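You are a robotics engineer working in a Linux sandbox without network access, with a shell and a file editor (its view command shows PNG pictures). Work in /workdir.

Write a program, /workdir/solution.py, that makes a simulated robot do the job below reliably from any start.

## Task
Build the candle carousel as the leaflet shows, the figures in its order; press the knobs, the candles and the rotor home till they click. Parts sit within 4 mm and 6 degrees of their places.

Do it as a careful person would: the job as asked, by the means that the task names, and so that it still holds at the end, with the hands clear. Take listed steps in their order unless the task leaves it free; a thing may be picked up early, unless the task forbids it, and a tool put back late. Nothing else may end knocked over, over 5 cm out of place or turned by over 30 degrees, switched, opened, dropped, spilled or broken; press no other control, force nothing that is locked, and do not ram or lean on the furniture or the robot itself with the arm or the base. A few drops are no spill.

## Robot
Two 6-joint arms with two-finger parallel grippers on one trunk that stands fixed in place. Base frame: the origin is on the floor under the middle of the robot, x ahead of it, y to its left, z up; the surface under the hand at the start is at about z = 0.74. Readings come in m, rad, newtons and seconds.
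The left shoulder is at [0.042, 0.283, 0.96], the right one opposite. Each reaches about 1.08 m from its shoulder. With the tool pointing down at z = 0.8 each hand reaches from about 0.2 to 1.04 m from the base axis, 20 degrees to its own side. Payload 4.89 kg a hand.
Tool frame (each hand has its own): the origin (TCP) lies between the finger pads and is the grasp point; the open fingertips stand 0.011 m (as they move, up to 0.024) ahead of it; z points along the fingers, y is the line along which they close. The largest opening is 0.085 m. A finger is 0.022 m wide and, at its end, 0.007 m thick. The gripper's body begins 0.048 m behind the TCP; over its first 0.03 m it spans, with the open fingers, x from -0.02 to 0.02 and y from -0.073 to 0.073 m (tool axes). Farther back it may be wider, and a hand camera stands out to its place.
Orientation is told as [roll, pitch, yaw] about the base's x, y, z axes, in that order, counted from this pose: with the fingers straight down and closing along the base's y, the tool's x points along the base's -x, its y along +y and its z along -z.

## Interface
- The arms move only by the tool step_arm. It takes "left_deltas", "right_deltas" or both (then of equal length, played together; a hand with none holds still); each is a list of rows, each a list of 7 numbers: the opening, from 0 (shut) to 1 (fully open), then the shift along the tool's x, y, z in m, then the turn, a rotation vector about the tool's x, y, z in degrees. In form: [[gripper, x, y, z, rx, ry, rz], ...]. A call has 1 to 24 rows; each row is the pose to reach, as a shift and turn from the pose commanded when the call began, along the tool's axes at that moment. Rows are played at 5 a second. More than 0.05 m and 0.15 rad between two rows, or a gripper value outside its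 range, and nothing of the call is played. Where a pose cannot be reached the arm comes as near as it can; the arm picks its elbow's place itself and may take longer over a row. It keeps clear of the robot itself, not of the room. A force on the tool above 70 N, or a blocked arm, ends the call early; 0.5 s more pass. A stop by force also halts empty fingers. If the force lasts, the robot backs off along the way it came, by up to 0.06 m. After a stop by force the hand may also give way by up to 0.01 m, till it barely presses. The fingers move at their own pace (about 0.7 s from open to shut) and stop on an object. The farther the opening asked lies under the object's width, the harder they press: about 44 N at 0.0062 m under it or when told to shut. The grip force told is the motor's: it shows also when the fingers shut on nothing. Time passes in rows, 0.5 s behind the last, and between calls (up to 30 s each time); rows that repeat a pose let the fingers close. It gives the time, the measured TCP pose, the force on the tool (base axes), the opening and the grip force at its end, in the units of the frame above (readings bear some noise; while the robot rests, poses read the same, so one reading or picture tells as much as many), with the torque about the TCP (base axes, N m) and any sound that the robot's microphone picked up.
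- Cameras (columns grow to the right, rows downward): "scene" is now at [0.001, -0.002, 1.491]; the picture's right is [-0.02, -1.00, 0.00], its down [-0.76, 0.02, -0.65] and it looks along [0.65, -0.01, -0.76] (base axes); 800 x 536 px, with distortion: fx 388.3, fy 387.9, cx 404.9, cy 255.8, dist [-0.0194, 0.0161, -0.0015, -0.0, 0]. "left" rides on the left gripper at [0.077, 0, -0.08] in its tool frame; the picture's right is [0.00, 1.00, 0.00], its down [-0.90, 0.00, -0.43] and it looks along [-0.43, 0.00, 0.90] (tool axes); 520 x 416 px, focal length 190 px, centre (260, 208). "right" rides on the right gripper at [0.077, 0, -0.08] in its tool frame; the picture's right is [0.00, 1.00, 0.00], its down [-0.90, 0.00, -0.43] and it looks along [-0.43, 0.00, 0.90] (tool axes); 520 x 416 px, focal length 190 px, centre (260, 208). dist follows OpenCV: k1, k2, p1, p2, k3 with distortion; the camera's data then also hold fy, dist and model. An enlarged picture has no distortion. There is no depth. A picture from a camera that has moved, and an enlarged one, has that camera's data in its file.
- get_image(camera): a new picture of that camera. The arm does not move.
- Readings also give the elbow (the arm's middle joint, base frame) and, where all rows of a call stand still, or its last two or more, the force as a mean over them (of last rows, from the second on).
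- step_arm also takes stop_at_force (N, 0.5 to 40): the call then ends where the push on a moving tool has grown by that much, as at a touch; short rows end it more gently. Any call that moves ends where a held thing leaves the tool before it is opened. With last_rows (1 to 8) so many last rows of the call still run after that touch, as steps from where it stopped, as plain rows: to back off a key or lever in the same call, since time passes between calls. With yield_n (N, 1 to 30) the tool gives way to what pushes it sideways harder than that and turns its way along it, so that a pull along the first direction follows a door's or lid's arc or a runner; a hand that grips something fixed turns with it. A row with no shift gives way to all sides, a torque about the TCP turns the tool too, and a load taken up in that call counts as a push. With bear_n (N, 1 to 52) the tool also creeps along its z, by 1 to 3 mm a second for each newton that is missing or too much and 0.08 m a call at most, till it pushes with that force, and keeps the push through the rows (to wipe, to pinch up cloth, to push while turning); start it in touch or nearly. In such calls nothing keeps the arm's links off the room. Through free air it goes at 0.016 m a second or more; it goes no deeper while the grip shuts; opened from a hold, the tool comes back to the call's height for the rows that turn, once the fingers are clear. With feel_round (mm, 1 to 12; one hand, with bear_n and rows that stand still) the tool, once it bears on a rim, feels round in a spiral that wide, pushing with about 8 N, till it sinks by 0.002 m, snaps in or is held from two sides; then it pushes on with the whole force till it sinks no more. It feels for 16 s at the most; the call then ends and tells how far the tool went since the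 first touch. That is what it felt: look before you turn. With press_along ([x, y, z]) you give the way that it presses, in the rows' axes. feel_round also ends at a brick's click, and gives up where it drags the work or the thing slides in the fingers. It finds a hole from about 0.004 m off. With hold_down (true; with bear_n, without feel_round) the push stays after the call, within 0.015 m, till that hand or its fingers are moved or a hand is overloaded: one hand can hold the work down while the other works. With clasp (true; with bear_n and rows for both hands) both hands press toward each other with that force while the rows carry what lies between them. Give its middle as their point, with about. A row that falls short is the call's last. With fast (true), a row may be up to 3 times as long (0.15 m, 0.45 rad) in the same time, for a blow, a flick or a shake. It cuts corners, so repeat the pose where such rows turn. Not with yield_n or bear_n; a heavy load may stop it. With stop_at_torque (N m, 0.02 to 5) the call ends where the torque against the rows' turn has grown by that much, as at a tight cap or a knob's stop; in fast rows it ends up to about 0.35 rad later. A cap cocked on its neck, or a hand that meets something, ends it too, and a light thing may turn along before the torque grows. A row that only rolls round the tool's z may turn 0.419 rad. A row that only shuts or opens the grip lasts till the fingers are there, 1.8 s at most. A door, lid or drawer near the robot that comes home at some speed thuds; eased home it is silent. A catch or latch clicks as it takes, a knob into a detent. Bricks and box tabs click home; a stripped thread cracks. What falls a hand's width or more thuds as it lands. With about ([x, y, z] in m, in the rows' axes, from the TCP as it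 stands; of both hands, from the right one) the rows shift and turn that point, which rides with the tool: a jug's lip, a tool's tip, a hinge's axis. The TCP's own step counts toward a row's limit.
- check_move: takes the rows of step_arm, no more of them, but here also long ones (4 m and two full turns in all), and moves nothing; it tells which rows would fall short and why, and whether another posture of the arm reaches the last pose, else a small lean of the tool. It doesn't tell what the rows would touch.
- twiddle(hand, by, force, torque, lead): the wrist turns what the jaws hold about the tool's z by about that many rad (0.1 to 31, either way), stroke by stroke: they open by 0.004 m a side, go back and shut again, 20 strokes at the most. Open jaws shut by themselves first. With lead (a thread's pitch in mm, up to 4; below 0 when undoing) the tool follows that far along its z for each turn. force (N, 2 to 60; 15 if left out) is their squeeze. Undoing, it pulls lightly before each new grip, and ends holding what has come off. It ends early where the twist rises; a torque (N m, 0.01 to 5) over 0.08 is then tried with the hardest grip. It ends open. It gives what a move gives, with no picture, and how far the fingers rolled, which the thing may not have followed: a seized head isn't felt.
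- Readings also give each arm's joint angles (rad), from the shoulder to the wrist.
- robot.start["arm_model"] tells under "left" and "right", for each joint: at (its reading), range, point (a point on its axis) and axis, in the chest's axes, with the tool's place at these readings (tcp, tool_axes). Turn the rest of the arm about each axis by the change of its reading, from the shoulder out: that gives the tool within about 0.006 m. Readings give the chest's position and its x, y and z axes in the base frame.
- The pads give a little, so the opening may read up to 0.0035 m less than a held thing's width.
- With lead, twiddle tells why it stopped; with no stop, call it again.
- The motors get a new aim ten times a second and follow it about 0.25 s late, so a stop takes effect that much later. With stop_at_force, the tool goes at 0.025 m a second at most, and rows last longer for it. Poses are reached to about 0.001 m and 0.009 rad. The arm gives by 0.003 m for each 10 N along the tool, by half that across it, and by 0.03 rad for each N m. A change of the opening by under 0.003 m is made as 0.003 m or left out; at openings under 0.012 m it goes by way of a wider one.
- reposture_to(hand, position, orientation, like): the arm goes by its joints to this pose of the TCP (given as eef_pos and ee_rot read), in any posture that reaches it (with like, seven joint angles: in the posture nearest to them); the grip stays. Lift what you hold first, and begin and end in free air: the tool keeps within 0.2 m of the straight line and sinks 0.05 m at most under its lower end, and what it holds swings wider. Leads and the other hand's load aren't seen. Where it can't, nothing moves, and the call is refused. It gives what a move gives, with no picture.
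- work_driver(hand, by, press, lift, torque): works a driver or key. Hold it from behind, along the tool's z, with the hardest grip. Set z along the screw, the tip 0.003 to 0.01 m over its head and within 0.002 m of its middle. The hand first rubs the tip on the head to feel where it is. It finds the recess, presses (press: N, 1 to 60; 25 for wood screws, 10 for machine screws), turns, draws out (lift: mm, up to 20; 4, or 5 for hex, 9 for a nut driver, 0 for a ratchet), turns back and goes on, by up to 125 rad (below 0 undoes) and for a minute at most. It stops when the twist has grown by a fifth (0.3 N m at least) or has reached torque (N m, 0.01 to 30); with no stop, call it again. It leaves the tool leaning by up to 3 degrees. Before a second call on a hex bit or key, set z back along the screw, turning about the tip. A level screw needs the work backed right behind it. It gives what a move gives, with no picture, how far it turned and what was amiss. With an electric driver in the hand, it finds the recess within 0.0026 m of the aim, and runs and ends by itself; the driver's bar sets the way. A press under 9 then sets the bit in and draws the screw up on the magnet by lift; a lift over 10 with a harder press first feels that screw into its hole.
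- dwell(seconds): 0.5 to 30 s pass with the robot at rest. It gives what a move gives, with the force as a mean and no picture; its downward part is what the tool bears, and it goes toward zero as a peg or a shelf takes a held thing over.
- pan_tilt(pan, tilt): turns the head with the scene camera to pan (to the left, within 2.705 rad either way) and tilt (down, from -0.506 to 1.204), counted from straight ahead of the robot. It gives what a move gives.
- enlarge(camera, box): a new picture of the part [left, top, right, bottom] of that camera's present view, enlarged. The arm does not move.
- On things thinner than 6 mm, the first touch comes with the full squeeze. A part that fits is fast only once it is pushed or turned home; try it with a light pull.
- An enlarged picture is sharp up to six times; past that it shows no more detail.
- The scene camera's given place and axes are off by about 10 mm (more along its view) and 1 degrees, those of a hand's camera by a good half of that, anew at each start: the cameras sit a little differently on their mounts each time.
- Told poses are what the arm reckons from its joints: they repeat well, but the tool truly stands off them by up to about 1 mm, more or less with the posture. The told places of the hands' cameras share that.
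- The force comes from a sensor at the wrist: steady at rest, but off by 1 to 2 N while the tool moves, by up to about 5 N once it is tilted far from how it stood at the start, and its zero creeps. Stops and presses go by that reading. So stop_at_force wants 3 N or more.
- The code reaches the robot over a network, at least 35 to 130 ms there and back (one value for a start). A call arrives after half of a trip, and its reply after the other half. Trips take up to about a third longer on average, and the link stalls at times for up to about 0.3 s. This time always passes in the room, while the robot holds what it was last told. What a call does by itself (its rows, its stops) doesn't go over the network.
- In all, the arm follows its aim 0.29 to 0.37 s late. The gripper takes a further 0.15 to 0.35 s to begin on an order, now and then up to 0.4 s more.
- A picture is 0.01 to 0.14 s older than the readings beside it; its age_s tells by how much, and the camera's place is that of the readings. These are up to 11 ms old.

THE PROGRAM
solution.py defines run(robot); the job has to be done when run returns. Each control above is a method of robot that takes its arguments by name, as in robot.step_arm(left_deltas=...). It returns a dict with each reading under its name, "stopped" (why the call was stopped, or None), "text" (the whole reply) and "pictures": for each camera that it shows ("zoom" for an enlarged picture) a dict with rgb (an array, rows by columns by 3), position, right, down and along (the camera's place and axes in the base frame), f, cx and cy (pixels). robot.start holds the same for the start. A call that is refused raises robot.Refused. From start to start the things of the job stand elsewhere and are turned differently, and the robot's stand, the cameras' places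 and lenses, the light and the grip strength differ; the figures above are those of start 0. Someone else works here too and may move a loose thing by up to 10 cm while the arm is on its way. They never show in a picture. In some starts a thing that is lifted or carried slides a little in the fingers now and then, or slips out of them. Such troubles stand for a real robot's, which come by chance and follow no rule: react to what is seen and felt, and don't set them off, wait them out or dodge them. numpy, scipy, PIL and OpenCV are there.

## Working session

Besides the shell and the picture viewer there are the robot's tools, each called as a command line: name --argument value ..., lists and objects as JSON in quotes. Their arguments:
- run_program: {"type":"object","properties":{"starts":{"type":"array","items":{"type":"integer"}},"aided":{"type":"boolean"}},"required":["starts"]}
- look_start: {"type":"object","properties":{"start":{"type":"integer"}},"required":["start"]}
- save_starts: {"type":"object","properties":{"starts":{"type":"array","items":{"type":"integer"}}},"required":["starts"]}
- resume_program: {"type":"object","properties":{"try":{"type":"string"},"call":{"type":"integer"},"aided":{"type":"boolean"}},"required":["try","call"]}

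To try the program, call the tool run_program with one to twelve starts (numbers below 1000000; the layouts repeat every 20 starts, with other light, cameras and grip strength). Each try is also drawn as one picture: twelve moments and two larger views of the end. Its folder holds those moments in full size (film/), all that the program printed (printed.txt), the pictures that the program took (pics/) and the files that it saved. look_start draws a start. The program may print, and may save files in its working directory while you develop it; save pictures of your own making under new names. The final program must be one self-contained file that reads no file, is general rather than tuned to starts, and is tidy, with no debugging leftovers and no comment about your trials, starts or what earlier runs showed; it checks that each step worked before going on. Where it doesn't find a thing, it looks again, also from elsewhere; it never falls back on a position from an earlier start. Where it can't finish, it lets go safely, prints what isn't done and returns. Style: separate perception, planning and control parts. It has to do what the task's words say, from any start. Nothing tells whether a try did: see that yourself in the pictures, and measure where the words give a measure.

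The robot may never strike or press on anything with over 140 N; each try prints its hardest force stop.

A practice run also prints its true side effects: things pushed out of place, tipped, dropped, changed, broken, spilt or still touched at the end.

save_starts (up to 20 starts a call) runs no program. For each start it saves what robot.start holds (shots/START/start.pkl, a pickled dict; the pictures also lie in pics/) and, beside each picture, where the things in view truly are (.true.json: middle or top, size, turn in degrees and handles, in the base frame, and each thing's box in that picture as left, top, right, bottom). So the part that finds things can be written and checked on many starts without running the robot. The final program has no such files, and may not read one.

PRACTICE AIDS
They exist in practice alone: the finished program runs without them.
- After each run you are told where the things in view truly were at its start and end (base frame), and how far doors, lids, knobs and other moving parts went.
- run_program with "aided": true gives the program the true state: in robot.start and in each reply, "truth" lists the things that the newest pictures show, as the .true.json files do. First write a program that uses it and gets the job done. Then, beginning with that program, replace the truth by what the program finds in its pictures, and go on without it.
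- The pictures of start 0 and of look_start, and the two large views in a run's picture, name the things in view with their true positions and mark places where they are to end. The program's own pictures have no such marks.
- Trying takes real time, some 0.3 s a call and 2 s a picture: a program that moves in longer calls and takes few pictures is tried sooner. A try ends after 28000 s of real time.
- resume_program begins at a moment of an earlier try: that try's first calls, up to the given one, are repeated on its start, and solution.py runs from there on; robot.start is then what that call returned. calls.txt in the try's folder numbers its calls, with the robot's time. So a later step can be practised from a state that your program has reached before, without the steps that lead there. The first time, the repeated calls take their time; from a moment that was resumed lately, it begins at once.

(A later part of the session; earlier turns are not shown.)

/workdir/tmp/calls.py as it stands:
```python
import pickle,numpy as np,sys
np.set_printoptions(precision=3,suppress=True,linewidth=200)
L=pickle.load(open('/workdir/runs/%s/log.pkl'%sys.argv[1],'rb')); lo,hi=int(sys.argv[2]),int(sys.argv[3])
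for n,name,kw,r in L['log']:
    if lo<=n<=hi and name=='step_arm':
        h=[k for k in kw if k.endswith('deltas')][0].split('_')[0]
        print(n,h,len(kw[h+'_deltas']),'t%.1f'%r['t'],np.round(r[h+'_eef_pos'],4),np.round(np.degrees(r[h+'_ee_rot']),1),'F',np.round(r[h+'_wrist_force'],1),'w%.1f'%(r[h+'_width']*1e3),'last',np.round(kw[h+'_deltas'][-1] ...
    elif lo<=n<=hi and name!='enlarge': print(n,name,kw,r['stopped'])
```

run_program --starts '[121,122,123,124,125,126,127,128]'

```text
start 121: the program ran to its end; ended at 1411 s after 1009 calls; force stops 0; side effects: none; picture: runs/054_start121/film.png
truly, at the start (base frame, m): carousel base middle [0.423, 0.051, 0.756], turned 122.0 degrees; spindle bearing middle [0.652, -0.296, 0.749], turned -140.0 degrees; carousel spindle middle [0.672, -0.148, 0.832], turned 92.0 degrees; carousel turntable middle [0.489, 0.288, 0.752], turned -157.0 degrees; wooden fir middle [0.409, -0.14, 0.766], turned -166.0 degrees; wooden snowman middle [0.55, -0.278, 0.763], turned 140.0 degrees; wooden gnome middle [0.546, -0.177, 0.766], turned 55.0 degrees; carousel post middle [0.669, -0.079, 0.819], turned 92.0 degrees; carousel post middle [0.675, -0.217, 0.819], turned 92.0 degrees; carousel crossbar middle [0.684, 0.107, 0.745], turned -109.0 degrees; post knob middle [0.867, -0.204, 0.749], turned 33.0 degrees; post knob middle [0.776, -0.166, 0.749], turned 1.0 degrees; carousel rotor middle [0.672, 0.306, 0.761], turned 101.0 degrees; carousel candle middle [0.617, -0.081, 0.778], turned 92.0 degrees; carousel candle middle [0.619, -0.127, 0.778], turned 92.0 degrees; carousel candle middle [0.621, -0.173, 0.778], turned 92.0 degrees
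truly, at the end (base frame, m): carousel base middle [0.423, 0.051, 0.756], turned 122.0 degrees; carousel spindle middle [0.422, 0.051, 0.85], turned 92.0 degrees; carousel turntable middle [0.422, 0.051, 0.796], turned -87.0 degrees; wooden fir middle [0.441, 0.021, 0.817], turned -164.0 degrees; wooden snowman middle [0.438, 0.083, 0.814], turned 114.0 degrees; wooden gnome middle [0.386, 0.049, 0.816], turned -152.0 degrees; carousel post middle [0.463, -0.011, 0.832], turned 92.0 degrees; carousel post middle [0.383, 0.113, 0.832], turned 93.0 degrees; carousel crossbar middle [0.423, 0.051, 0.888], turned -57.0 degrees; post knob middle [0.463, -0.011, 0.906], turned -26.0 degrees; post knob middle [0.383, 0.113, 0.906], turned 79.0 degrees; carousel rotor middle [0.42, 0.052, 0.947], turned 122.0 degrees; carousel candle middle [0.448, 0.129, 0.791], turned 92.0 degrees; carousel candle middle [0.504, 0.04, 0.791], turned 107.0 degrees; carousel candle middle [0.398, -0.027, 0.791], turned 107.0 degrees; carousel candle middle [0.342, 0.062, 0.791], turned 152.0 degrees
Trouble: the turntable slipped out of the fingers.
Trouble: the crossbar has been moved.
END t=1411 open []

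real 1509 s, cpu 194, calls 1009, pics 380

start 122: the program ran to its end; ended at 1196 s after 885 calls; force stops 0; side effects: none; picture: runs/054_start122/film.png
truly, at the start (base frame, m): carousel base middle [0.541, 0.015, 0.756], turned 67.0 degrees; spindle bearing middle [0.667, -0.163, 0.749], turned -150.0 degrees; carousel spindle middle [0.859, -0.253, 0.832], turned 79.0 degrees; carousel turntable middle [0.643, 0.259, 0.752], turned -70.0 degrees; wooden fir middle [0.711, -0.289, 0.766], turned 105.0 degrees; wooden snowman middle [0.928, -0.392, 0.763], turned -1.0 degrees; wooden gnome middle [0.744, -0.032, 0.766], turned -31.0 degrees; carousel post middle [0.872, -0.186, 0.819], turned 79.0 degrees; carousel post middle [0.846, -0.321, 0.819], turned 79.0 degrees; carousel crossbar middle [0.804, 0.071, 0.745], turned -179.0 degrees; post knob middle [0.589, -0.397, 0.749], turned -7.0 degrees; post knob middle [0.718, 0.013, 0.749], turned -92.0 degrees; carousel rotor middle [0.81, 0.181, 0.761], turned 86.0 degrees; carousel candle middle [0.821, -0.176, 0.778], turned 79.0 degrees; carousel candle middle [0.812, -0.221, 0.778], turned 79.0 degrees; carousel candle middle [0.803, -0.266, 0.778], turned 79.0 degrees
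truly, at the end (base frame, m): carousel base middle [0.541, 0.015, 0.756], turned 67.0 degrees; spindle bearing middle [0.541, 0.016, 0.767], turned -150.0 degrees; carousel spindle middle [0.542, 0.015, 0.85], turned 80.0 degrees; carousel turntable middle [0.541, 0.016, 0.796], turned -89.0 degrees; wooden fir middle [0.559, -0.015, 0.816], turned -174.0 degrees; wooden snowman middle [0.559, 0.048, 0.814], turned 1.0 degrees; wooden gnome middle [0.505, 0.016, 0.817], turned 14.0 degrees; carousel post middle [0.512, -0.052, 0.832], turned 81.0 degrees; carousel post middle [0.571, 0.083, 0.832], turned 81.0 degrees; carousel crossbar middle [0.542, 0.016, 0.888], turned -113.0 degrees; post knob middle [0.512, -0.053, 0.906], turned -37.0 degrees; post knob middle [0.571, 0.083, 0.906], turned -17.0 degrees; carousel rotor middle [0.543, 0.014, 0.947], turned 22.0 degrees; carousel candle middle [0.62, 0.039, 0.791], turned 96.0 degrees; carousel candle middle [0.578, -0.058, 0.791], turned 81.0 degrees; carousel candle middle [0.463, -0.008, 0.791], turned 81.0 degrees
Trouble: the rotor slid in the fingers.
[848]   RIGHTED rotor
[871]   RIGHTED rotor
END t=1196 open []

real 1328 s, cpu 125, calls 885, pics 331

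start 123: the program ran to its end; ended at 1229 s after 836 calls; force stops 0; side effects: none; picture: runs/054_start123/film.png
truly, at the start (base frame, m): carousel base middle [0.663, 0.089, 0.756], turned -82.0 degrees; spindle bearing middle [0.712, -0.075, 0.749], turned -16.0 degrees; carousel spindle middle [0.805, -0.198, 0.832], turned 86.0 degrees; carousel turntable middle [0.53, 0.305, 0.752], turned 31.0 degrees; wooden fir middle [0.59, -0.071, 0.766], turned -151.0 degrees; wooden snowman middle [0.471, -0.254, 0.763], turned 102.0 degrees; wooden gnome middle [0.514, -0.155, 0.766], turned 13.0 degrees; carousel post middle [0.81, -0.129, 0.819], turned 86.0 degrees; carousel post middle [0.801, -0.267, 0.819], turned 86.0 degrees; carousel crossbar middle [0.818, 0.077, 0.745], turned 82.0 degrees; post knob middle [0.485, 0.117, 0.749], turned 124.0 degrees; post knob middle [0.516, -0.02, 0.749], turned -144.0 degrees; carousel rotor middle [0.713, 0.322, 0.761], turned 0.0 degrees; carousel candle middle [0.758, -0.126, 0.778], turned 86.0 degrees; carousel candle middle [0.755, -0.172, 0.778], turned 86.0 degrees; carousel candle middle [0.752, -0.217, 0.778], turned 86.0 degrees
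truly, at the end (base frame, m): carousel base middle [0.663, 0.089, 0.756], turned -82.0 degrees; spindle bearing middle [0.663, 0.088, 0.767], turned -29.0 degrees; carousel spindle middle [0.662, 0.089, 0.85], turned 77.0 degrees; carousel turntable middle [0.662, 0.088, 0.796], turned 33.0 degrees; wooden fir middle [0.682, 0.058, 0.818], turned -142.0 degrees; wooden snowman middle [0.679, 0.121, 0.814], turned 111.0 degrees; wooden gnome middle [0.625, 0.087, 0.816], turned 62.0 degrees; carousel post middle [0.673, 0.015, 0.832], turned 113.0 degrees; carousel post middle [0.652, 0.162, 0.832], turned 83.0 degrees; carousel crossbar middle [0.663, 0.089, 0.888], turned 98.0 degrees; post knob middle [0.673, 0.015, 0.906], turned -172.0 degrees; post knob middle [0.652, 0.162, 0.906], turned 69.0 degrees; carousel rotor middle [0.661, 0.091, 0.947], turned 8.0 degrees; carousel candle middle [0.718, 0.15, 0.791], turned 68.0 degrees; carousel candle middle [0.733, 0.045, 0.791], turned 99.0 degrees; carousel candle middle [0.608, 0.028, 0.791], turned 98.0 degrees
Trouble: the turntable is not where it was.
Trouble: the spindle has keeled over.
END t=1229 open []

real 1387 s, cpu 117, calls 836, pics 311

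start 124: the program ran to its end; ended at 1042 s after 803 calls; force stops 0; side effects: none; picture: runs/054_start124/film.png
truly, at the start (base frame, m): carousel base middle [0.655, -0.077, 0.756], turned -94.0 degrees; spindle bearing middle [0.513, -0.128, 0.749], turned 14.0 degrees; carousel spindle middle [0.765, -0.332, 0.832], turned 85.0 degrees; carousel turntable middle [0.493, 0.121, 0.752], turned -9.0 degrees; wooden fir middle [0.511, -0.228, 0.766], turned -36.0 degrees; wooden snowman middle [0.569, -0.277, 0.763], turned 27.0 degrees; wooden gnome middle [0.97, -0.354, 0.766], turned 53.0 degrees; carousel post middle [0.772, -0.263, 0.819], turned 85.0 degrees; carousel post middle [0.759, -0.4, 0.819], turned 85.0 degrees; carousel crossbar middle [0.827, -0.108, 0.745], turned 83.0 degrees; post knob middle [0.593, -0.227, 0.749], turned 106.0 degrees; post knob middle [0.429, -0.334, 0.749], turned -5.0 degrees; carousel rotor middle [0.729, 0.204, 0.761], turned 83.0 degrees; carousel candle middle [0.72, -0.258, 0.778], turned 85.0 degrees; carousel candle middle [0.716, -0.304, 0.778], turned 85.0 degrees; carousel candle middle [0.711, -0.35, 0.778], turned 85.0 degrees
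truly, at the end (base frame, m): carousel base middle [0.655, -0.077, 0.756], turned -94.0 degrees; spindle bearing middle [0.655, -0.077, 0.767], turned 10.0 degrees; carousel spindle middle [0.655, -0.076, 0.85], turned 85.0 degrees; carousel turntable middle [0.655, -0.076, 0.796], turned -97.0 degrees; wooden fir middle [0.669, -0.109, 0.817], turned -42.0 degrees; wooden snowman middle [0.676, -0.048, 0.814], turned -6.0 degrees; wooden gnome middle [0.618, -0.072, 0.817], turned 48.0 degrees; carousel post middle [0.651, -0.151, 0.832], turned 86.0 degrees; carousel post middle [0.66, -0.003, 0.832], turned 86.0 degrees; carousel crossbar middle [0.655, -0.077, 0.888], turned 86.0 degrees; post knob middle [0.66, -0.003, 0.906], turned -169.0 degrees; post knob middle [0.65, -0.151, 0.906], turned 161.0 degrees; carousel rotor middle [0.654, -0.075, 0.947], turned 87.0 degrees; carousel candle middle [0.721, -0.028, 0.791], turned 101.0 degrees; carousel candle middle [0.714, -0.133, 0.791], turned 86.0 degrees; carousel candle middle [0.589, -0.125, 0.791], turned 87.0 degrees
END t=1042 open []

real 1218 s, cpu 115, calls 803, pics 300

start 125: the program ran to its end; ended at 1257 s after 882 calls; force stops 0; side effects: none; picture: runs/054_start125/film.png
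truly, at the start (base frame, m): carousel base middle [0.622, -0.033, 0.756], turned -90.0 degrees; spindle bearing middle [0.531, -0.299, 0.749], turned 68.0 degrees; carousel spindle middle [0.733, -0.282, 0.832], turned 101.0 degrees; carousel turntable middle [0.424, 0.143, 0.752], turned 1.0 degrees; wooden fir middle [0.421, -0.021, 0.766], turned -168.0 degrees; wooden snowman middle [0.545, -0.219, 0.763], turned 104.0 degrees; wooden gnome middle [0.498, -0.367, 0.766], turned -91.0 degrees; carousel post middle [0.72, -0.215, 0.819], turned 101.0 degrees; carousel post middle [0.747, -0.35, 0.819], turned 101.0 degrees; carousel crossbar middle [0.765, -0.03, 0.745], turned -90.0 degrees; post knob middle [0.81, -0.333, 0.749], turned 113.0 degrees; post knob middle [0.443, -0.139, 0.749], turned 138.0 degrees; carousel rotor middle [0.683, 0.225, 0.761], turned 171.0 degrees; carousel candle middle [0.669, -0.225, 0.778], turned 101.0 degrees; carousel candle middle [0.678, -0.27, 0.778], turned 101.0 degrees; carousel candle middle [0.687, -0.315, 0.778], turned 101.0 degrees
truly, at the end (base frame, m): carousel base middle [0.622, -0.033, 0.756], turned -90.0 degrees; spindle bearing middle [0.622, -0.032, 0.767], turned 75.0 degrees; carousel spindle middle [0.622, -0.033, 0.85], turned 103.0 degrees; carousel turntable middle [0.621, -0.032, 0.796], turned 25.0 degrees; wooden fir middle [0.637, -0.066, 0.816], turned -169.0 degrees; wooden snowman middle [0.643, -0.003, 0.815], turned -58.0 degrees; wooden gnome middle [0.585, -0.029, 0.817], turned -48.0 degrees; carousel post middle [0.623, -0.106, 0.832], turned 105.0 degrees; carousel post middle [0.622, 0.041, 0.832], turned 105.0 degrees; carousel crossbar middle [0.622, -0.032, 0.888], turned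 -89.0 degrees; post knob middle [0.623, -0.106, 0.906], turned -44.0 degrees; post knob middle [0.622, 0.041, 0.906], turned -164.0 degrees; carousel rotor middle [0.623, -0.034, 0.947], turned -179.0 degrees; carousel candle middle [0.685, 0.02, 0.791], turned 120.0 degrees; carousel candle middle [0.685, -0.085, 0.791], turned 105.0 degrees; carousel candle middle [0.56, -0.086, 0.791], turned 118.0 degrees
Trouble: the snowman is not where it was.
[871]   RIGHTED rotor
END t=1257 open []

real 1425 s, cpu 184, calls 882, pics 339

start 126: the program ran to its end; ended at 1624 s after 1041 calls; force stops 0; side effects: none; picture: runs/054_start126/film.png
truly, at the start (base frame, m): carousel base middle [0.495, -0.097, 0.756], turned 1.0 degrees; spindle bearing middle [0.674, -0.152, 0.749], turned -130.0 degrees; carousel spindle middle [0.774, -0.296, 0.832], turned 96.0 degrees; carousel turntable middle [0.52, 0.138, 0.752], turned -52.0 degrees; wooden fir middle [0.635, -0.204, 0.766], turned 148.0 degrees; wooden snowman middle [0.854, -0.379, 0.763], turned 61.0 degrees; wooden gnome middle [0.931, -0.341, 0.766], turned -23.0 degrees; carousel post middle [0.766, -0.227, 0.819], turned 96.0 degrees; carousel post middle [0.782, -0.364, 0.819], turned 96.0 degrees; carousel crossbar middle [0.715, -0.054, 0.745], turned 6.0 degrees; post knob middle [0.626, -0.303, 0.749], turned 21.0 degrees; post knob middle [0.717, -0.165, 0.749], turned 109.0 degrees; carousel rotor middle [0.759, 0.093, 0.761], turned 90.0 degrees; carousel candle middle [0.715, -0.233, 0.778], turned 96.0 degrees; carousel candle middle [0.72, -0.278, 0.778], turned 96.0 degrees; carousel candle middle [0.725, -0.324, 0.778], turned 96.0 degrees
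truly, at the end (base frame, m): carousel base middle [0.495, -0.097, 0.756], turned 1.0 degrees; spindle bearing middle [0.495, -0.097, 0.767], turned -128.0 degrees; carousel spindle middle [0.494, -0.096, 0.85], turned 101.0 degrees; carousel turntable middle [0.494, -0.096, 0.796], turned -104.0 degrees; wooden fir middle [0.504, -0.131, 0.817], turned -165.0 degrees; wooden snowman middle [0.519, -0.07, 0.814], turned 33.0 degrees; wooden gnome middle [0.458, -0.088, 0.817], turned -127.0 degrees; carousel post middle [0.421, -0.098, 0.832], turned 91.0 degrees; carousel post middle [0.569, -0.096, 0.832], turned 91.0 degrees; carousel crossbar middle [0.495, -0.097, 0.888], turned 1.0 degrees; post knob middle [0.421, -0.098, 0.906], turned -59.0 degrees; post knob middle [0.569, -0.096, 0.906], turned -58.0 degrees; carousel rotor middle [0.494, -0.095, 0.947], turned 91.0 degrees; carousel candle middle [0.549, -0.159, 0.791], turned 92.0 degrees; carousel candle middle [0.443, -0.161, 0.791], turned 30.0 degrees; carousel candle middle [0.441, -0.035, 0.791], turned 121.0 degrees
Trouble: the turntable is not where it was.
Trouble: the spindle has keeled over.
Trouble: the spindle has keeled over.
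Trouble: the spindle has keeled over.
Trouble: the spindle has keeled over.
Trouble: the spindle has keeled over.
[765]   TOP PRESS knob True
END t=1624 open []

real 1663 s, cpu 138, calls 1041, pics 380

start 127: the program ran to its end; ended at 1048 s after 783 calls; force stops 0; side effects: none; picture: runs/054_start127/film.png
truly, at the start (base frame, m): carousel base middle [0.518, -0.02, 0.756], turned -1.0 degrees; spindle bearing middle [0.597, -0.309, 0.749], turned 121.0 degrees; carousel spindle middle [0.757, -0.238, 0.832], turned 94.0 degrees; carousel turntable middle [0.54, 0.168, 0.752], turned -73.0 degrees; wooden fir middle [0.866, -0.394, 0.766], turned 148.0 degrees; wooden snowman middle [0.634, -0.17, 0.763], turned 145.0 degrees; wooden gnome middle [0.62, -0.359, 0.766], turned -85.0 degrees; carousel post middle [0.752, -0.17, 0.819], turned 94.0 degrees; carousel post middle [0.762, -0.307, 0.819], turned 94.0 degrees; carousel crossbar middle [0.726, -0.062, 0.745], turned 18.0 degrees; post knob middle [0.66, 0.028, 0.749], turned 78.0 degrees; post knob middle [0.621, -0.255, 0.749], turned -63.0 degrees; carousel rotor middle [0.725, 0.227, 0.761], turned 108.0 degrees; carousel candle middle [0.701, -0.173, 0.778], turned 94.0 degrees; carousel candle middle [0.704, -0.219, 0.778], turned 94.0 degrees; carousel candle middle [0.707, -0.265, 0.778], turned 94.0 degrees
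truly, at the end (base frame, m): carousel base middle [0.518, -0.02, 0.756], turned -1.0 degrees; carousel spindle middle [0.518, -0.018, 0.85], turned 87.0 degrees; carousel turntable middle [0.518, -0.019, 0.796], turned -91.0 degrees; wooden fir middle [0.536, -0.05, 0.817], turned -3.0 degrees; wooden snowman middle [0.536, 0.012, 0.814], turned 55.0 degrees; wooden gnome middle [0.482, -0.018, 0.816], turned 4.0 degrees; carousel post middle [0.444, -0.018, 0.832], turned 89.0 degrees; carousel post middle [0.592, -0.02, 0.832], turned 89.0 degrees; carousel crossbar middle [0.518, -0.019, 0.888], turned -1.0 degrees; post knob middle [0.592, -0.02, 0.906], turned -46.0 degrees; post knob middle [0.444, -0.018, 0.906], turned 58.0 degrees; carousel rotor middle [0.516, -0.017, 0.947], turned 89.0 degrees; carousel candle middle [0.57, -0.083, 0.791], turned 89.0 degrees; carousel candle middle [0.464, -0.082, 0.791], turned 89.0 degrees; carousel candle middle [0.466, 0.044, 0.791], turned 119.0 degrees; carousel candle middle [0.572, 0.042, 0.791], turned 104.0 degrees
END t=1048 open []

real 1206 s, cpu 111, calls 783, pics 296

start 128: the program ran to its end; ended at 1139 s after 826 calls; force stops 0; side effects: none; picture: runs/054_start128/film.png
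truly, at the start (base frame, m): carousel base middle [0.585, -0.07, 0.756], turned 90.0 degrees; spindle bearing middle [0.683, 0.102, 0.749], turned 135.0 degrees; carousel spindle middle [0.465, 0.17, 0.832], turned -88.0 degrees; carousel turntable middle [0.848, -0.163, 0.752], turned -61.0 degrees; wooden fir middle [0.589, 0.249, 0.766], turned 102.0 degrees; wooden snowman middle [0.711, 0.178, 0.763], turned -55.0 degrees; wooden gnome middle [0.355, 0.226, 0.766], turned 54.0 degrees; carousel post middle [0.468, 0.101, 0.819], turned -88.0 degrees; carousel post middle [0.462, 0.239, 0.819], turned -88.0 degrees; carousel crossbar middle [0.436, -0.029, 0.745], turned 101.0 degrees; post knob middle [0.74, -0.14, 0.749], turned -142.0 degrees; post knob middle [0.796, -0.02, 0.749], turned -124.0 degrees; carousel rotor middle [0.601, -0.298, 0.761], turned 179.0 degrees; carousel candle middle [0.52, 0.103, 0.778], turned -88.0 degrees; carousel candle middle [0.518, 0.149, 0.778], turned -88.0 degrees; carousel candle middle [0.516, 0.195, 0.778], turned -88.0 degrees
truly, at the end (base frame, m): carousel base middle [0.585, -0.07, 0.756], turned 90.0 degrees; spindle bearing middle [0.586, -0.07, 0.767], turned 132.0 degrees; carousel spindle middle [0.586, -0.07, 0.85], turned -90.0 degrees; carousel turntable middle [0.586, -0.07, 0.796], turned -96.0 degrees; wooden fir middle [0.601, -0.103, 0.817], turned 87.0 degrees; wooden snowman middle [0.607, -0.041, 0.815], turned -40.0 degrees; wooden gnome middle [0.55, -0.066, 0.817], turned 157.0 degrees; carousel post middle [0.585, -0.144, 0.832], turned -90.0 degrees; carousel post middle [0.586, 0.004, 0.832], turned -90.0 degrees; carousel crossbar middle [0.586, -0.071, 0.888], turned 90.0 degrees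; post knob middle [0.585, -0.144, 0.906], turned -59.0 degrees; post knob middle [0.586, 0.004, 0.906], turned 45.0 degrees; carousel rotor middle [0.585, -0.071, 0.947], turned -180.0 degrees; carousel candle middle [0.648, -0.017, 0.791], turned -105.0 degrees; carousel candle middle [0.648, -0.123, 0.791], turned -105.0 degrees; carousel candle middle [0.522, -0.123, 0.791], turned -135.0 degrees
[815]   RIGHTED rotor
END t=1138 open []

real 1272 s, cpu 117, calls 826, pics 309
```

```bash
cd /workdir; for s in 121 122 123 124 125 126 127 128; do echo $s $(grep "OFF AXIS" runs/054_start$s/full.txt | tail -1); done; echo; awk '/STEP 3 /,/STEP 6 /' runs/054_start126/full.txt | grep -v "sink\|measure_tipped\|sharpen" | cut -c1-170 | tail -70
```

```text
121 [1009] OFF AXIS 2.8 [1.8 2.1] bar [0.1 0.2]
122 [885] OFF AXIS 2.1 [-0.2 -2. ] bar [0.3 0. ]
123 [836] OFF AXIS 2.6 [2.3 1.2] bar [ 0.5 -0.3]
124 [803] OFF AXIS 1.7 [1. 1.4] bar [-0.4 -0.4]
125 [882] OFF AXIS 1.7 [-1.6 -0.7] bar [0.4 0.1]
126 [1041] OFF AXIS 2.3 [-1.3 1.8] bar [0.3 0.4]
127 [783] OFF AXIS 2.7 [-1.7 2. ] bar [0.2 0.5]
128 [826] OFF AXIS 1.2 [-0.7 1. ] bar [-0.7 -0.8]

[453]   fit#155 measure_seated spindle q0.78 [-0.5  0.2 -0.3  0.   0.1 -0. ]
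[453]   fit#156 measure_seated turntable q0.71 [ 0.3 -0.1  0.3  0.  -0.  -0. ]
[458]   fit#158 measure_seated spindle q0.81 [-0.  -0.  -0.   0.   0.1  0. ]
[478]   fit#160 measure_seated spindle q0.89 [-0.1  0.   0.1 -1.  -3.1 -0. ]
[478]   fit#161 measure_seated turntable q0.86 [ 0.1  0.   0.1 -0.4 -1.4  0.2]
[478]   fit#162 measure_seated gnome q0.92 [-0.4  0.3  0.7  0.2 -1.8  0.1]
[478]   home gnome [-0.8  0.3  0.7  0.5  0.9  0. ]
[478]  recovered; loose:  []
[478] STEP 4 snowman 
[478]  plan snowman right pick -90/35/0 place -119/33/8 cost 2.7 
[482]   fit#164 measure_resting snowman q0.82 [ 0.  0.  0.  0.  0. -0.]
[486]   fit#165 take snowman q0.93 [0.6 0.6 0.1 0.  0.  0. ]
[486]   fit#166 take snowman q0.72 [0.1 0.1 0.2 0.  0.  0. ]
[488]   fit#167 measure_gripped snowman q0.86 [ 0.4  0.4  0.1  0.   0.  -0. ]
[495]   fit#169 measure_seated spindle q0.90 [-0.1  0.3 -0.   0.1  0.4 -0. ]
[495]   fit#170 measure_seated turntable q0.76 [-0.  -0.4  0.  -1.1  1.2  1.6]
[497]   fit#171 refined snowman q0.90 [ 0.1  0.1 -0.1  0.1 -0.1  0. ]
[497]   fit#172 refined snowman q0.88 [ 0.3  0.4 -0.1  0.6 -0.3  0.1]
[498]   peg tipped 1.9 fig out/on/up [ 0.6  0.  13.9] lean 7.3 z 45.9
[500]   peg tipped 2.2 fig out/on/up [0.3 0.  5. ] lean 7.5 z 45.7
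[502]   peg tipped 2.3 fig out/on/up [1.  0.2 2.4] lean 7.6 z 45.8
[504]   peg tipped 1.8 fig out/on/up [ 1.  -0.1  1.7] lean 7.5 z 45.9
[506]   peg tipped 1.9 fig out/on/up [ 0.6 -0.  -0.2] lean 7.7 z 45.9
[508]   peg tipped 2.2 fig out/on/up [ 0.6  0.4 -1.6] lean 7.7 z 45.9
[510]   peg tipped 2.3 fig out/on/up [ 0.4  0.5 -2.6] lean 7.6 z 45.8
[512]   peg tipped 2.2 fig out/on/up [ 0.8  0.  -3.5] lean 7.4 z 45.6
[514]   peg tipped 2.3 fig out/on/up [ 0.9  0.  -4.5] lean 7.7 z 45.7
[516]   peg tipped 1.7 fig out/on/up [ 0.6 -0.6 -5.6] lean 7.8 z 45.5
[518]   peg tipped 2.4 fig out/on/up [ 0.6 -0.4 -7.7] lean 8.2 z 45.5
[520]   peg tipped 2.1 fig out/on/up [ 0.5 -0.6 -8.2] lean 8.2 z 45.6
[522]   peg tipped 1.9 fig out/on/up [ 0.6 -0.2 -9.2] lean 8.2 z 45.8
[524]   peg tipped -1.6 fig out/on/up [ 0.2 -0.6 -9.2] lean 5.4 z 45.6
[528]   peg tipped -1.5 fig out/on/up [  0.   0. -10.] lean 6.9 z 45.4
[534]   fit#204 measure_seated spindle q0.92 [ 0.2 -0.2  0.  -2.1 -2.7  0.1]
[534]   fit#205 measure_seated turntable q0.75 [ 0.5 -0.8  0.2  1.7  3.5  3.1]
[534]   fit#206 measure_seated snowman q0.88 [-0.2  0.3  1.   0.7 -0.9  0.1]
[534]   home snowman [-0.1  0.3  1.1  0.4 -1.1  0. ]
[534]  built snowman [-0.1  0.3 -0. ] lean 6.6
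[534] STEP 5 fir 
[534]  plan fir right pick 60/35/0 place 106/28/-1 cost 1.2 
[539]   fit#208 measure_resting fir q0.95 [-0. -0.  0. -0. -0. -0.]
[542]   fit#209 take fir q0.97 [ 0.5  0.1 -0.2  0.   0.   0. ]
[542]   fit#210 take fir q0.93 [ 0.2  0.1 -0.2  0.   0.   0. ]
[544]   fit#211 measure_gripped fir q0.97 [-0.3  0.2  0.2  0.  -0.  -0. ]
[551]   fit#213 measure_seated spindle q0.96 [-0.1 -0.  -0.  -0.7  0.  -0. ]
[551]   fit#214 measure_seated turntable q0.70 [-0.2 -0.1  0.   2.6 -0.7 -1.9]
[553]   fit#215 refined fir q0.99 [ 0.   0.  -0.  -0.  -0.1  0. ]
[553]   fit#216 refined fir q0.99 [ 0.   0.  -0.1 -0.2 -0.1 -0. ]
[554]   peg tipped 3.4 fig out/on/up [ 0.3  0.9 14.2] lean 5.7 z 45.6
[556]   peg tipped 4.0 fig out/on/up [0.4 0.6 4.2] lean 6.6 z 46.0
[558]   peg tipped 4.1 fig out/on/up [0.9 0.4 3. ] lean 6.7 z 45.9
[560]   peg tipped 4.1 fig out/on/up [ 1.5 -0.   0.9] lean 6.8 z 45.9
[562]   peg tipped 3.7 fig out/on/up [ 1.3 -0.   0.3] lean 6.1 z 46.1
[564]   peg tipped 2.5 fig out/on/up [ 0.2 -0.1  0.5] lean 4.3 z 46.3
[566]   peg tipped 2.7 fig out/on/up [ 0.2  0.2 -1. ] lean 4.7 z 46.4
[568]   peg tipped 2.4 fig out/on/up [ 0.  -0.1 -2.8] lean 4.2 z 46.4
[570]   peg tipped 2.5 fig out/on/up [-0.9  4.  -3.9] lean 4.4 z 46.3
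[572]   peg tipped 2.4 fig out/on/up [-0.6  4.7 -4.7] lean 4.4 z 46.1
[574]   peg tipped 1.7 fig out/on/up [-0.2  4.7 -4.8] lean 3.5 z 46.1
[576]   peg tipped 2.6 fig out/on/up [-0.3  4.8 -6.8] lean 4.8 z 46.0
[578]   peg tipped 1.7 fig out/on/up [-0.4  5.5 -7.5] lean 3.5 z 45.9
[580]   peg tipped 2.1 fig out/on/up [-0.4  4.9 -9.3] lean 4.4 z 46.0
[582]   peg tipped 2.9 fig out/on/up [-0.5  5.2 -9.8] lean 5.5 z 45.8
[586]   peg tipped 2.0 fig out/on/up [  0.   0. -10.] lean 4.1 z 45.8
[592]   fit#250 measure_seated spindle q0.94 [-0.2  0.1 -0.   2.6  0.5  0.1]
[592]   fit#251 measure_seated turntable q0.78 [ 0.2  1.4  0.  -2.3 -0.3 -0.1]
[592]   fit#252 measure_seated fir q0.91 [ 0.1  0.1  0.6 -0.8 -0.2 -0. ]
[592]   home fir [ 0.1  0.1  0.6 -0.8 -0.  -0. ]
[592]  built fir [ 0.1  0.1 -0. ] lean 4.5
[592] STEP 6 post 
```

```bash
cd /workdir && awk '/STEP 3 /,/STEP 4 /' runs/054_start126/full.txt | grep -v "sink\|measure_tipped\|sharpen\|home" | cut -c1-150 | tail -62 | head -58; python tmp/calls.py 054_start126 425 478 | grep -v "^$" | cut -c1-150 | head -40
```

```text
[243]   peg tipped -3.4 fig out/on/up [ 0.6 -0.4 -5.6] lean 5.4 z 45.3
[245]   peg tipped -3.4 fig out/on/up [-0.5 -0.3 -6.8] lean 5.4 z 45.1
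[247]   peg tipped -3.5 fig out/on/up [-0.6 -0.3 -7.6] lean 5.6 z 45.1
[249]   peg tipped -3.9 fig out/on/up [-0.1 -0.4 -9.2] lean 6.2 z 45.4
[251]   peg tipped -3.5 fig out/on/up [-0.4 -0.3 -8.5] lean 5.7 z 45.3
Trouble: the turntable is not where it was.
[268]   fit#97 measure_seated spindle q0.28 [-0.1  0.8  0.  -3.7  2.7  0.1]
[268]   fit#98 measure_seated spindle q0.77 [-1.6 -0.7 -1.1 -0.1  0.1 -0.1]
[268]   fit#99 measure_seated turntable q0.55 [-1.4 -1.6 -0.5  6.5 -1.6  3.1]
[268]   fit#100 measure_seated turntable q0.70 [-0.9 -0.3 -0.5 -0.1  0.9 -1.7]
[268]   fit#101 measure_seated gnome q0.91 [-3.1  0.1  3.1  1.1  3.1  0.3]
[273]   fit#103 measure_seated spindle q0.81 [ 0.2  0.8  0.   0.4 -0.5  0.4]
[293]   fit#105 measure_seated spindle q0.28 [-0.3  0.2 -0.   9.  -9.2  0.8]
[293]   fit#106 measure_seated spindle q0.76 [-0.5 -0.2 -0.3  0.3 -0.3  0.3]
[293]   fit#107 measure_seated turntable q0.78 [0.6 0.1 0.5 1.8 0.6 0.4]
[293]   fit#108 measure_seated turntable q0.80 [-0.2  0.  -0.  -0.   0.2 -0.1]
[293]   fit#109 measure_seated gnome q0.91 [-1.4  0.6  1.7 -1.2 -0.8 -0.6]
Trouble: the spindle has keeled over.
[305]   fit#111 measure_seated spindle q0.71 [-0.3 -0.2 -0.2 -0.2  0.  -0.1]
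[305]   fit#112 measure_seated turntable q0.81 [ 0.2  0.   0.2 -0.1  0.1  0.1]
[310]   fit#114 measure_seated spindle q0.80 [ 0.3  0.7  0.1  0.4 -0.   0.3]
[330]   fit#116 measure_seated spindle q0.26 [ 0.2  0.6 -0.   8.3 -9.2  0.7]
[330]   fit#117 measure_seated spindle q0.74 [-0.7 -0.3 -0.5 -0.1 -0.4 -0. ]
[330]   fit#118 measure_seated turntable q0.75 [-0.1  0.7 -0.1  0.8 -1.1  0.7]
[330]   fit#119 measure_seated turntable q0.79 [-0.4 -0.1 -0.2 -0.1  0.6 -0.1]
[330]   fit#120 measure_seated gnome q0.90 [-1.4 -0.   2.3 -0.5  0.3 -0.3]
Trouble: the spindle has keeled over.
[342]   fit#122 measure_seated spindle q0.71 [-0.5 -0.1 -0.3 -0.1  0.1 -0.1]
[342]   fit#123 measure_seated turntable q0.79 [ 0.3 -0.   0.3 -0.1  0.2  0.1]
[347]   fit#125 measure_seated spindle q0.76 [ 0.3  0.8  0.1  0.4 -0.2  0.3]
[367]   fit#127 measure_seated spindle q0.27 [-0.  -0.  -0.   7.8 -9.2  0.8]
[367]   fit#128 measure_seated spindle q0.81 [-0.4 -0.  -0.3 -0.2 -0.2 -0.1]
[367]   fit#129 measure_seated turntable q0.81 [ 0.1 -0.5  0.2  0.1  0.  -0.5]
[367]   fit#130 measure_seated turntable q0.84 [-0.2  0.  -0.1  0.1  0.6 -0. ]
[367]   fit#131 measure_seated gnome q0.92 [-0.8  0.3  1.3  0.  -0.8  0.1]
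Trouble: the spindle has keeled over.
[379]   fit#133 measure_seated spindle q0.72 [-0.2 -0.5 -0.  -0.2 -0.  -0.2]
[379]   fit#134 measure_seated turntable q0.83 [0.2 0.3 0.2 0.1 0.  0.1]
[384]   fit#136 measure_seated spindle q0.84 [-0.   0.5 -0.1  0.3  0.2  0.2]
[404]   fit#138 measure_seated spindle q0.25 [-0.1  0.3 -0.   9.2 -8.4  0.8]
[404]   fit#139 measure_seated spindle q0.75 [-0.2 -0.3 -0.1 -0.2 -1.1  0.1]
[404]   fit#140 measure_seated turntable q0.85 [-0.1 -0.   0.1 -0.5  0.1  0.9]
[404]   fit#141 measure_seated turntable q0.85 [-0.1 -0.   0.  -0.1  0.1 -0. ]
[404]   fit#142 measure_seated gnome q0.90 [-0.7  0.1  1.3 -0.1 -0.5 -0. ]
Trouble: the spindle has keeled over.
[416]   fit#144 measure_seated spindle q0.77 [-0.3  0.1 -0.2  0.   0.2 -0. ]
[416]   fit#145 measure_seated turntable q0.86 [ 0.1 -0.2  0.2 -0.3  0.1 -0. ]
[421]   fit#147 measure_seated spindle q0.84 [ 0.   0.3 -0.   0.2  0.2  0.1]
[441]   fit#149 measure_seated spindle q0.27 [-0.   0.1 -0.   9.4 -9.1  0.9]
[441]   fit#150 measure_seated spindle q0.81 [-0.6  0.7 -0.5  0.7 -0.3  0.6]
[441]   fit#151 measure_seated turntable q0.69 [ 0.  -0.1  0.1 -0.2 -2.7  0.6]
[441]   fit#152 measure_seated turntable q0.72 [-0.4 -0.1 -0.2 -0.4  0.8 -0.4]
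[441]   fit#153 measure_seated gnome q0.88 [-1.9  0.5  3.4  0.7  1.4  0.2]
Trouble: the spindle has keeled over.
[453]   fit#155 measure_seated spindle q0.78 [-0.5  0.2 -0.3  0.   0.1 -0. ]
[453]   fit#156 measure_seated turntable q0.71 [ 0.3 -0.1  0.3  0.  -0.  -0. ]
[458]   fit#158 measure_seated spindle q0.81 [-0.  -0.  -0.   0.   0.1  0. ]
[478]   fit#160 measure_seated spindle q0.89 [-0.1  0.   0.1 -1.  -3.1 -0. ]
425 right 24 t795.4 [ 0.484 -0.095  0.921] [  0.  -10.4 165.1] F [-0.3  0.5 -2.3] w5.9 last [  0.      0.079  -0.004   0.002  -1.596 -30.211   0.491] 
426 right 6 t797.4 [ 0.485 -0.095  0.919] [  0.1 -10.3 165.1] F [-0.4  0.8 -0.3] w5.9 last [0.    0.001 0.    0.005 0.    0.    0.   ] stopped in row 
427 right 20 t802.1 [ 0.485 -0.095  0.919] [ -0.2 -11.2 165.2] F [ 0.8 -0.2 -1.2] w5.9 last [ 0.     0.    -0.    -0.    -0.025 -0.495 -0.1  ] 
428 right 1 t803.4 [ 0.485 -0.095  0.919] [ -0.2 -11.2 165.2] F [ 0.1  0.  -0.9] w16.0 last [0.188 0.    0.    0.    0.    0.    0.   ] 
429 right 7 t805.5 [ 0.485 -0.095  0.979] [ -0.2 -11.2 165.2] F [ 0.   0.4 -1.5] w16.0 last [ 0.188 -0.011 -0.    -0.059  0.     0.     0.   ] 
430 right 1 t807.6 [ 0.485 -0.095  0.979] [ -0.2 -11.2 165.2] F [ 0.   0.2 -1.5] w85.0 last [1. 0. 0. 0. 0. 0. 0.] 
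431 right 24 t813.2 [ 0.482 -0.071  1.003] [  0.1 -20.   15.5] F [-0.1  0.7 -1. ] w85.0 last [  1.     -0.013  -0.023  -0.022  39.92   -2.787 144.27 ]
432 right 16 t817.1 [ 0.48  -0.056  1.017] [  0.1 -25.1 -70.1] F [-0.2 -0.5 -0.8] w85.0 last [ 1.    -0.007  0.014 -0.012 32.626 -4.041 79.067] 
434 right 16 t821.1 [ 0.409 -0.082  1.   ] [ -0.1 -39.9  -9.7] F [ 0.1  0.6 -0.5] w85.0 last [  1.      0.008  -0.076   0.015 -32.317 -13.565 -50.748]
436 right 16 t825.2 [ 0.448 -0.152  1.008] [  0.  -35.1  49.8] F [-0.3  1.2 -1.1] w85.0 last [  1.     -0.043  -0.063   0.027 -36.502   4.496 -47.564]
438 right 16 t829.3 [ 0.509 -0.137  1.017] [ -0.2 -25.  110.1] F [-0.4  0.7 -1.4] w85.0 last [  1.     -0.048  -0.037   0.022 -30.076   9.094 -52.06 ]
440 right 24 t834.9 [ 0.666 -0.097  0.967] [ 0. 20.  0.] F [-0.9 -0.3 -0.8] w85.0 last [  1.      0.036  -0.161   0.038   4.857  30.054 111.96 ] 
442 right 8 t838.9 [ 0.666 -0.097  1.004] [ 0. 20.  0.] F [-0.2  0.  -1.1] w85.0 last [ 1.     0.012  0.    -0.034  0.     0.     0.   ] 
443 right 1 t839.8 [ 0.666 -0.097  1.004] [ 0. 20.  0.] F [-0.4 -0.2 -1.2] w85.0 last [1. 0. 0. 0. 0. 0. 0.] 
444 right 19 t844.4 [ 0.48  -0.057  1.003] [  0.1 -25.  -70.2] F [-0.4  0.2 -0.6] w85.0 last [  1.      0.175   0.04    0.064   3.125 -39.149  71.566]
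446 right 16 t848.4 [ 0.409 -0.082  0.986] [ -0.3 -40.2  -9.8] F [ 0.   0.7 -0.8] w85.0 last [  1.      0.008  -0.076   0.015 -32.32  -13.59  -50.78 ]
448 right 16 t852.5 [ 0.448 -0.153  0.993] [  0.  -35.3  50. ] F [ 0.   0.5 -1.3] w85.0 last [  1.     -0.043  -0.063   0.028 -36.596   4.556 -47.564]
450 right 16 t856.5 [ 0.509 -0.137  1.002] [  0.5 -24.9 109.7] F [-0.1 -0.3 -1.6] w85.0 last [  1.     -0.048  -0.037   0.021 -30.067   9.135 -52.   ]
452 right 24 t862.2 [ 0.666 -0.097  0.953] [-0.1 20.2  0.1] F [-0.4 -0.2 -0.6] w85.0 last [  1.      0.035  -0.161   0.038   4.933  29.901 111.891] 
454 right 24 t869.8 [ 0.448 -0.049  0.954] [ -0.7  20.7 144.8] F [ 0.1  0.6 -0.2] w16.0 last [   0.188    0.205    0.048    0.074   50.816   -0.564 -1
455 right 7 t871.9 [ 0.417 -0.042  0.955] [ -0.7  20.9 165.3] F [ 1.2  0.5 -0.4] w16.0 last [  0.188  -0.027   0.012  -0.011   7.458  -0.147 -19.296] 
457 right 3 t873.3 [ 0.4   -0.109  0.954] [ -0.8  20.9 165.3] F [ 0.4  1.1 -1.1] w16.0 last [ 0.188 -0.     0.07  -0.     0.026  0.006  0.01 ] 
459 right 2 t874.6 [ 0.408 -0.076  0.954] [ -0.7  20.9 165.3] F [ 0.2 -0.4 -0.5] w16.0 last [ 0.188  0.    -0.035 -0.     0.008 -0.104  0.001] 
460 right 12 t877.8 [ 0.408 -0.076  0.894] [ -0.7  20.9 165.3] F [ 0.1  0.9 -0.6] w16.0 last [ 0.188 -0.021  0.001  0.056  0.029 -0.022  0.007] 
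461 right 1 t879.2 [ 0.408 -0.076  0.894] [ -0.8  20.9 165.2] F [ 0.3  0.9 -0.6] w5.9 last [0. 0. 0. 0. 0. 0. 0.] 
462 right 24 t884.8 [ 0.484 -0.094  0.921] [ -0.1 -10.4 165.4] F [-0.6 -0.2 -1.2] w5.9 last [  0.      0.083  -0.001   0.003  -0.689 -31.326   0.194] 
463 right 6 t886.6 [ 0.484 -0.094  0.919] [ -0.1 -10.3 165.4] F [ 0.   0.1 -0.5] w5.9 last [0.    0.001 0.    0.005 0.    0.    0.   ] stopped in row 
464 right 20 t891.3 [ 0.485 -0.095  0.919] [ -0.4 -11.1 165.5] F [ 0.3 -0.1 -1.2] w5.9 last [ 0.     0.    -0.    -0.001 -0.031 -0.494 -0.081] 
465 right 1 t892.6 [ 0.485 -0.095  0.919] [ -0.2 -11.  165.4] F [ 0.1 -0.3 -1.2] w16.0 last [0.188 0.    0.    0.    0.    0.    0.   ] 
466 right 7 t894.7 [ 0.485 -0.095  0.98 ] [ -0.2 -11.  165.4] F [ 0.2  0.1 -1.3] w16.0 last [ 0.188 -0.011 -0.    -0.059  0.     0.     0.   ] 
467 right 1 t896.4 [ 0.485 -0.095  0.98 ] [ -0.2 -11.  165.4] F [-0.1  0.  -1.5] w84.6 last [1. 0. 0. 0. 0. 0. 0.] 
468 right 24 t902.0 [ 0.482 -0.07   1.004] [  0.2 -20.1  15.6] F [ 0.1  0.1 -1.6] w84.6 last [  1.     -0.013  -0.023  -0.022  39.901  -2.953 144.435]
469 right 16 t905.9 [ 0.48  -0.057  1.018] [ -0.1 -25.  -69.9] F [-0.4 -0.3 -1. ] w84.6 last [ 1.    -0.007  0.014 -0.012 32.673 -4.079 79.14 ] 
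471 right 16 t910.0 [ 0.409 -0.082  1.   ] [  0.  -40.  -10.1] F [ 0.3  0.8 -0.6] w84.6 last [  1.      0.008  -0.076   0.015 -32.334 -13.619 -50.716]
473 right 16 t914.0 [ 0.448 -0.153  1.008] [ -0.2 -35.3  49.9] F [ 0.2  0.5 -1.4] w84.6 last [  1.     -0.044  -0.063   0.027 -36.548   4.532 -47.632]
475 right 16 t918.1 [ 0.509 -0.137  1.017] [ -0.2 -25.1 110.1] F [-0.4 -0.4 -0.8] w84.6 last [  1.     -0.048  -0.037   0.021 -30.121   9.115 -52.03 ]
477 right 24 t923.8 [ 0.666 -0.097  0.968] [ 0.  20.1  0.1] F [-0.3 -1.  -0.8] w84.6 last [  1.      0.035  -0.161   0.038   4.876  30.087 111.957] 
```

```bash
cd /workdir && for d in runs/04[3-9]_* runs/050_* runs/054_*; do f=$d/full.txt; [ -f $f ] || continue; n=$(grep -c "FORCED" $f); a=$(grep -c "Trouble: the turntable is not where" $f); b=$(grep -c "keeled over" $f); t=$(grep -c "^Trouble" $f); e=$(grep -c "carousel is built" $f); echo "$d forced=$n tt=$a keel=$b troubles=$t built=$e"; done | awk '{print}' | grep -v "tt=0 keel=0" ; ls -d runs/04[3-9]_* runs/050_* runs/054_* | wc -l; cat runs/04[6-9]_*/full.txt runs/050_*/full.txt runs/054_*/full.txt | grep "^Trouble" | sort | uniq -c | sort -rn
```

```text
runs/043_start62 forced=0 tt=1 keel=0 troubles=5 built=1
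runs/047_start93 forced=0 tt=0 keel=1 troubles=12 built=0
runs/054_start123 forced=0 tt=1 keel=1 troubles=2 built=1
runs/054_start126 forced=0 tt=1 keel=5 troubles=6 built=1
68
     11 Trouble: there is no clear route.
      9 Trouble: there is no way to get at the knob.
      9 Trouble: there is no way to get at the crossbar.
      9 Trouble: the knob slid in the fingers.
      7 Trouble: the spindle has keeled over.
      4 Trouble: the turntable slid in the fingers.
      4 Trouble: the rotor slid in the fingers.
      3 Trouble: the turntable slipped out of the fingers.
      3 Trouble: the spindle slid in the fingers.
      2 Trouble: there is no room to look.
      2 Trouble: the turntable is not where it was.
      2 Trouble: the knob is not where it was.
      2 Trouble: the knob is not home.
      2 Trouble: the knob has been moved.
      2 Trouble: the bearing has been moved.
      2 Trouble: the arm did not arrive.
      1 Trouble: the turntable has been moved.
      1 Trouble: the turntable does not go down.
      1 Trouble: the spindle slipped out of the fingers.
      1 Trouble: the snowman slipped out of the fingers.
      1 Trouble: the snowman is not where it was.
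      1 Trouble: the post slipped out of the fingers.
      1 Trouble: the post slid in the fingers.
      1 Trouble: the post is not where it was put.
      1 Trouble: the post is not home.
      1 Trouble: the knob slipped out of the fingers.
      1 Trouble: the fingers missed the knob.
      1 Trouble: the fingers missed the bearing.
      1 Trouble: the crossbar slipped out of the fingers.
      1 Trouble: the crossbar slid in the fingers.
      1 Trouble: the crossbar has been moved.
      1 Trouble: the crossbar does not go in.
      1 Trouble: the candle slid in the fingers.
      1 Trouble: the bearing slipped out of the fingers.
      1 Trouble: the bearing is not home.
      1 Trouble: a move is out of reach.
```

```bash
cd /workdir && sed -n 44,106p src/parts.py | cut -c1-170; sed -n 15,32p src/leaflet.py
```

```text
def patch(xs, ys, height):
    return np.array([(x, y, height) for x in xs for y in ys], float)


def tube(outer, inner, low, high, at=(0, 0)):
    return Lathe([(outer, low), (outer, high)], [(outer, high), (inner, high)], (inner, low, high), at)


def blade(angle):
    pitch = about_z(angle) @ turn([BLADE_PITCH, 0, 0])
    corners = np.array([(13, -4.2, 0), (70, -16, 0), (76, 0, 0), (70, 16, 0), (13, 4.2, 0)]) * MM
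    return Vane(corners @ pitch.T + UP * 12 * MM, 1.5 * MM)


BLADE_PITCH = 28 * DEG
SOCKET_PLACES = np.array([(74, 0), (-74, 0)])
CUP_PLACES = np.array([(52.7, 62.8), (-52.7, 62.8), (-52.7, -62.8), (52.7, -62.8)])
PEG_PLACES = circle(36, 0, 3, 30 * DEG)[:, :2]
RACK_FLOOR = 5
RACK_PLACES = {"spindle": [(0, 0)], "post": [(-69, 0), (69, 0)],
               "candle": [(-69, 51.5), (-23, 51.5), (23, 51.5), (69, 51.5)]}

BASE = Kind(
    "base",
    [Lathe([(99.8, 0), (99.8, 14.7), (96, 18.4)], [(96, 18.4)]), tube(14.45, 10.95, 18.4, 24.5),
     *(tube(11.3, 6.3, 18.4, 31.8, place) for place in SOCKET_PLACES),
     *(tube(10.8, 7.65, 18.4, 31.1, place) for place in CUP_PLACES)],
    [("walnut", np.vstack([circle(35, 18), circle(58, 18, 12), circle(94, 18, 16)]))],
    ("walnut", circle(116, 10, 16)), symmetry=2, wheel=True)
BEARING = Kind(
    "bearing",
    [Lathe([(9, 0), (10, 1), (10, 17), (9, 18)], [(4.85, 18)], (4.0, 5, 18))],
    [("white", column(6.5, 6, 15))], ("white", np.vstack([circle(17, 9), circle(4, 34, 4)])), telltale=(18, 7))
SPINDLE = Kind(
    "spindle",
    [Lathe([(1.2, 0), (3, 2), (3, 174), (2, 175)], [(2, 175)]), Lathe([(8, 15), (8, 21)], [(8, 21)])],
    [("brass", circle(5.5, 18)), ("white", column(1, 45, 70, 95, 120, 145, 168)[::3])], ("brass", circle(15, 18)))
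TURNTABLE = Kind(
    "turntable",
    [Lathe([(51.9, 0), (51.9, 5.2), (51.3, 6)], [(51.3, 6)]), tube(8.8, 3.8, 6, 24),
     *(Lathe([(2.9, 6), (2.9, 15), (2, 16)], [(2, 16)], at=place) for place in PEG_PLACES)],
    [("pale", np.vstack([circle(25, 6), circle(46, 6, 16)]))], ("pale", circle(61, 3, 16)), symmetry=3, wheel=True)
PEG = Kind("peg", [Lathe([(2.9, 0), (2.9, 9), (2, 10)], [(2.9, 0), (2, 10)])], [])
GNOME = Kind(
    "gnome",
    [Lathe([(10.8, 0), (11.9, 1), (11.8, 12.5), (8, 28), (6.3, 30), (7.4, 32), (7.5, 36.5), (5.8, 40), (0.9, 52)],
           [(6.3, 30), (5.8, 40)])],
    [("red", np.vstack([column(8, 5, 14), column(1.5, 44)]))], ("red", circle(19, 10)))
SNOWMAN = Kind(
    "snowman",
    [Lathe([(10.2, 0), (12, 3), (12, 15), (7.4, 22.7), (9, 27.3), (8.8, 32), (7, 37), (8.9, 37), (8.9, 38.6),
            (6, 38.6), (6, 47)], [(6, 47)])],
    [("white", column(9, 5, 12)), ("black", column(3, 43))], ("white", circle(19, 10)))
FIR = Kind(
    "fir",
    [Lathe([(11, 0), (11.9, 1), (11.9, 11.2), (8.4, 21.2), (10.4, 21.9), (5.6, 34.4), (7.4, 34.9), (0.9, 52)])],
    [("green", np.vstack([column(8, 5, 14), column(3, 28), column(1.5, 42)]))], ("green", circle(19, 10)))
POST = Kind(
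    "post",
    [Lathe([(5, 0), (6, 1), (6, 14), (7.8, 14), (8.9, 19.5), (6.9, 26), (8.3, 47), (8.1, 75), (7.8, 98), (6.6, 115),
            (8.4, 123), (7.4, 126), (3.95, 126), (3.95, 147), (3, 148)], [(3, 148)])],
    [("beech", np.vstack([column(3, 5, 35, 60, 85, 118), column(1, 143)]))],
    place: tuple
    depth: float
    clicks: bool = False


BEARING_STEP = Step(BEARING, None, (0, 0, 18.4), 6.1)
SPINDLE_STEP = Step(SPINDLE, BEARING_STEP, (0, 0, 5), 13)
TURNTABLE_STEP = Step(TURNTABLE, SPINDLE_STEP, (0, 0, 22), 153)
FIGURE_STEPS = [Step(kind, TURNTABLE_STEP, (*PEG_PLACES[peg], 6), 10)
                for kind, peg in ((GNOME, 1), (SNOWMAN, 0), (FIR, 2))]
POST_STEPS = [Step(POST, None, (*place, 18.4), 13.4) for place in SOCKET_PLACES]
CROSSBAR_STEP = Step(CROSSBAR, None, (0, 0, 144.4), 22)
KNOB_STEPS = [Step(KNOB, post, (0, 0, 136), 12, clicks=True) for post in POST_STEPS]
CANDLE_STEPS = [Step(CANDLE, None, (*place, 18.4), 12.7, clicks=True) for place in CUP_PLACES]
ROTOR_STEP = Step(ROTOR, SPINDLE_STEP, (0, 0, 163), 12, clicks=True)

LEAFLET = [BEARING_STEP, SPINDLE_STEP, TURNTABLE_STEP, *FIGURE_STEPS, *POST_STEPS, CROSSBAR_STEP,
           *KNOB_STEPS, *CANDLE_STEPS, ROTOR_STEP]
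```

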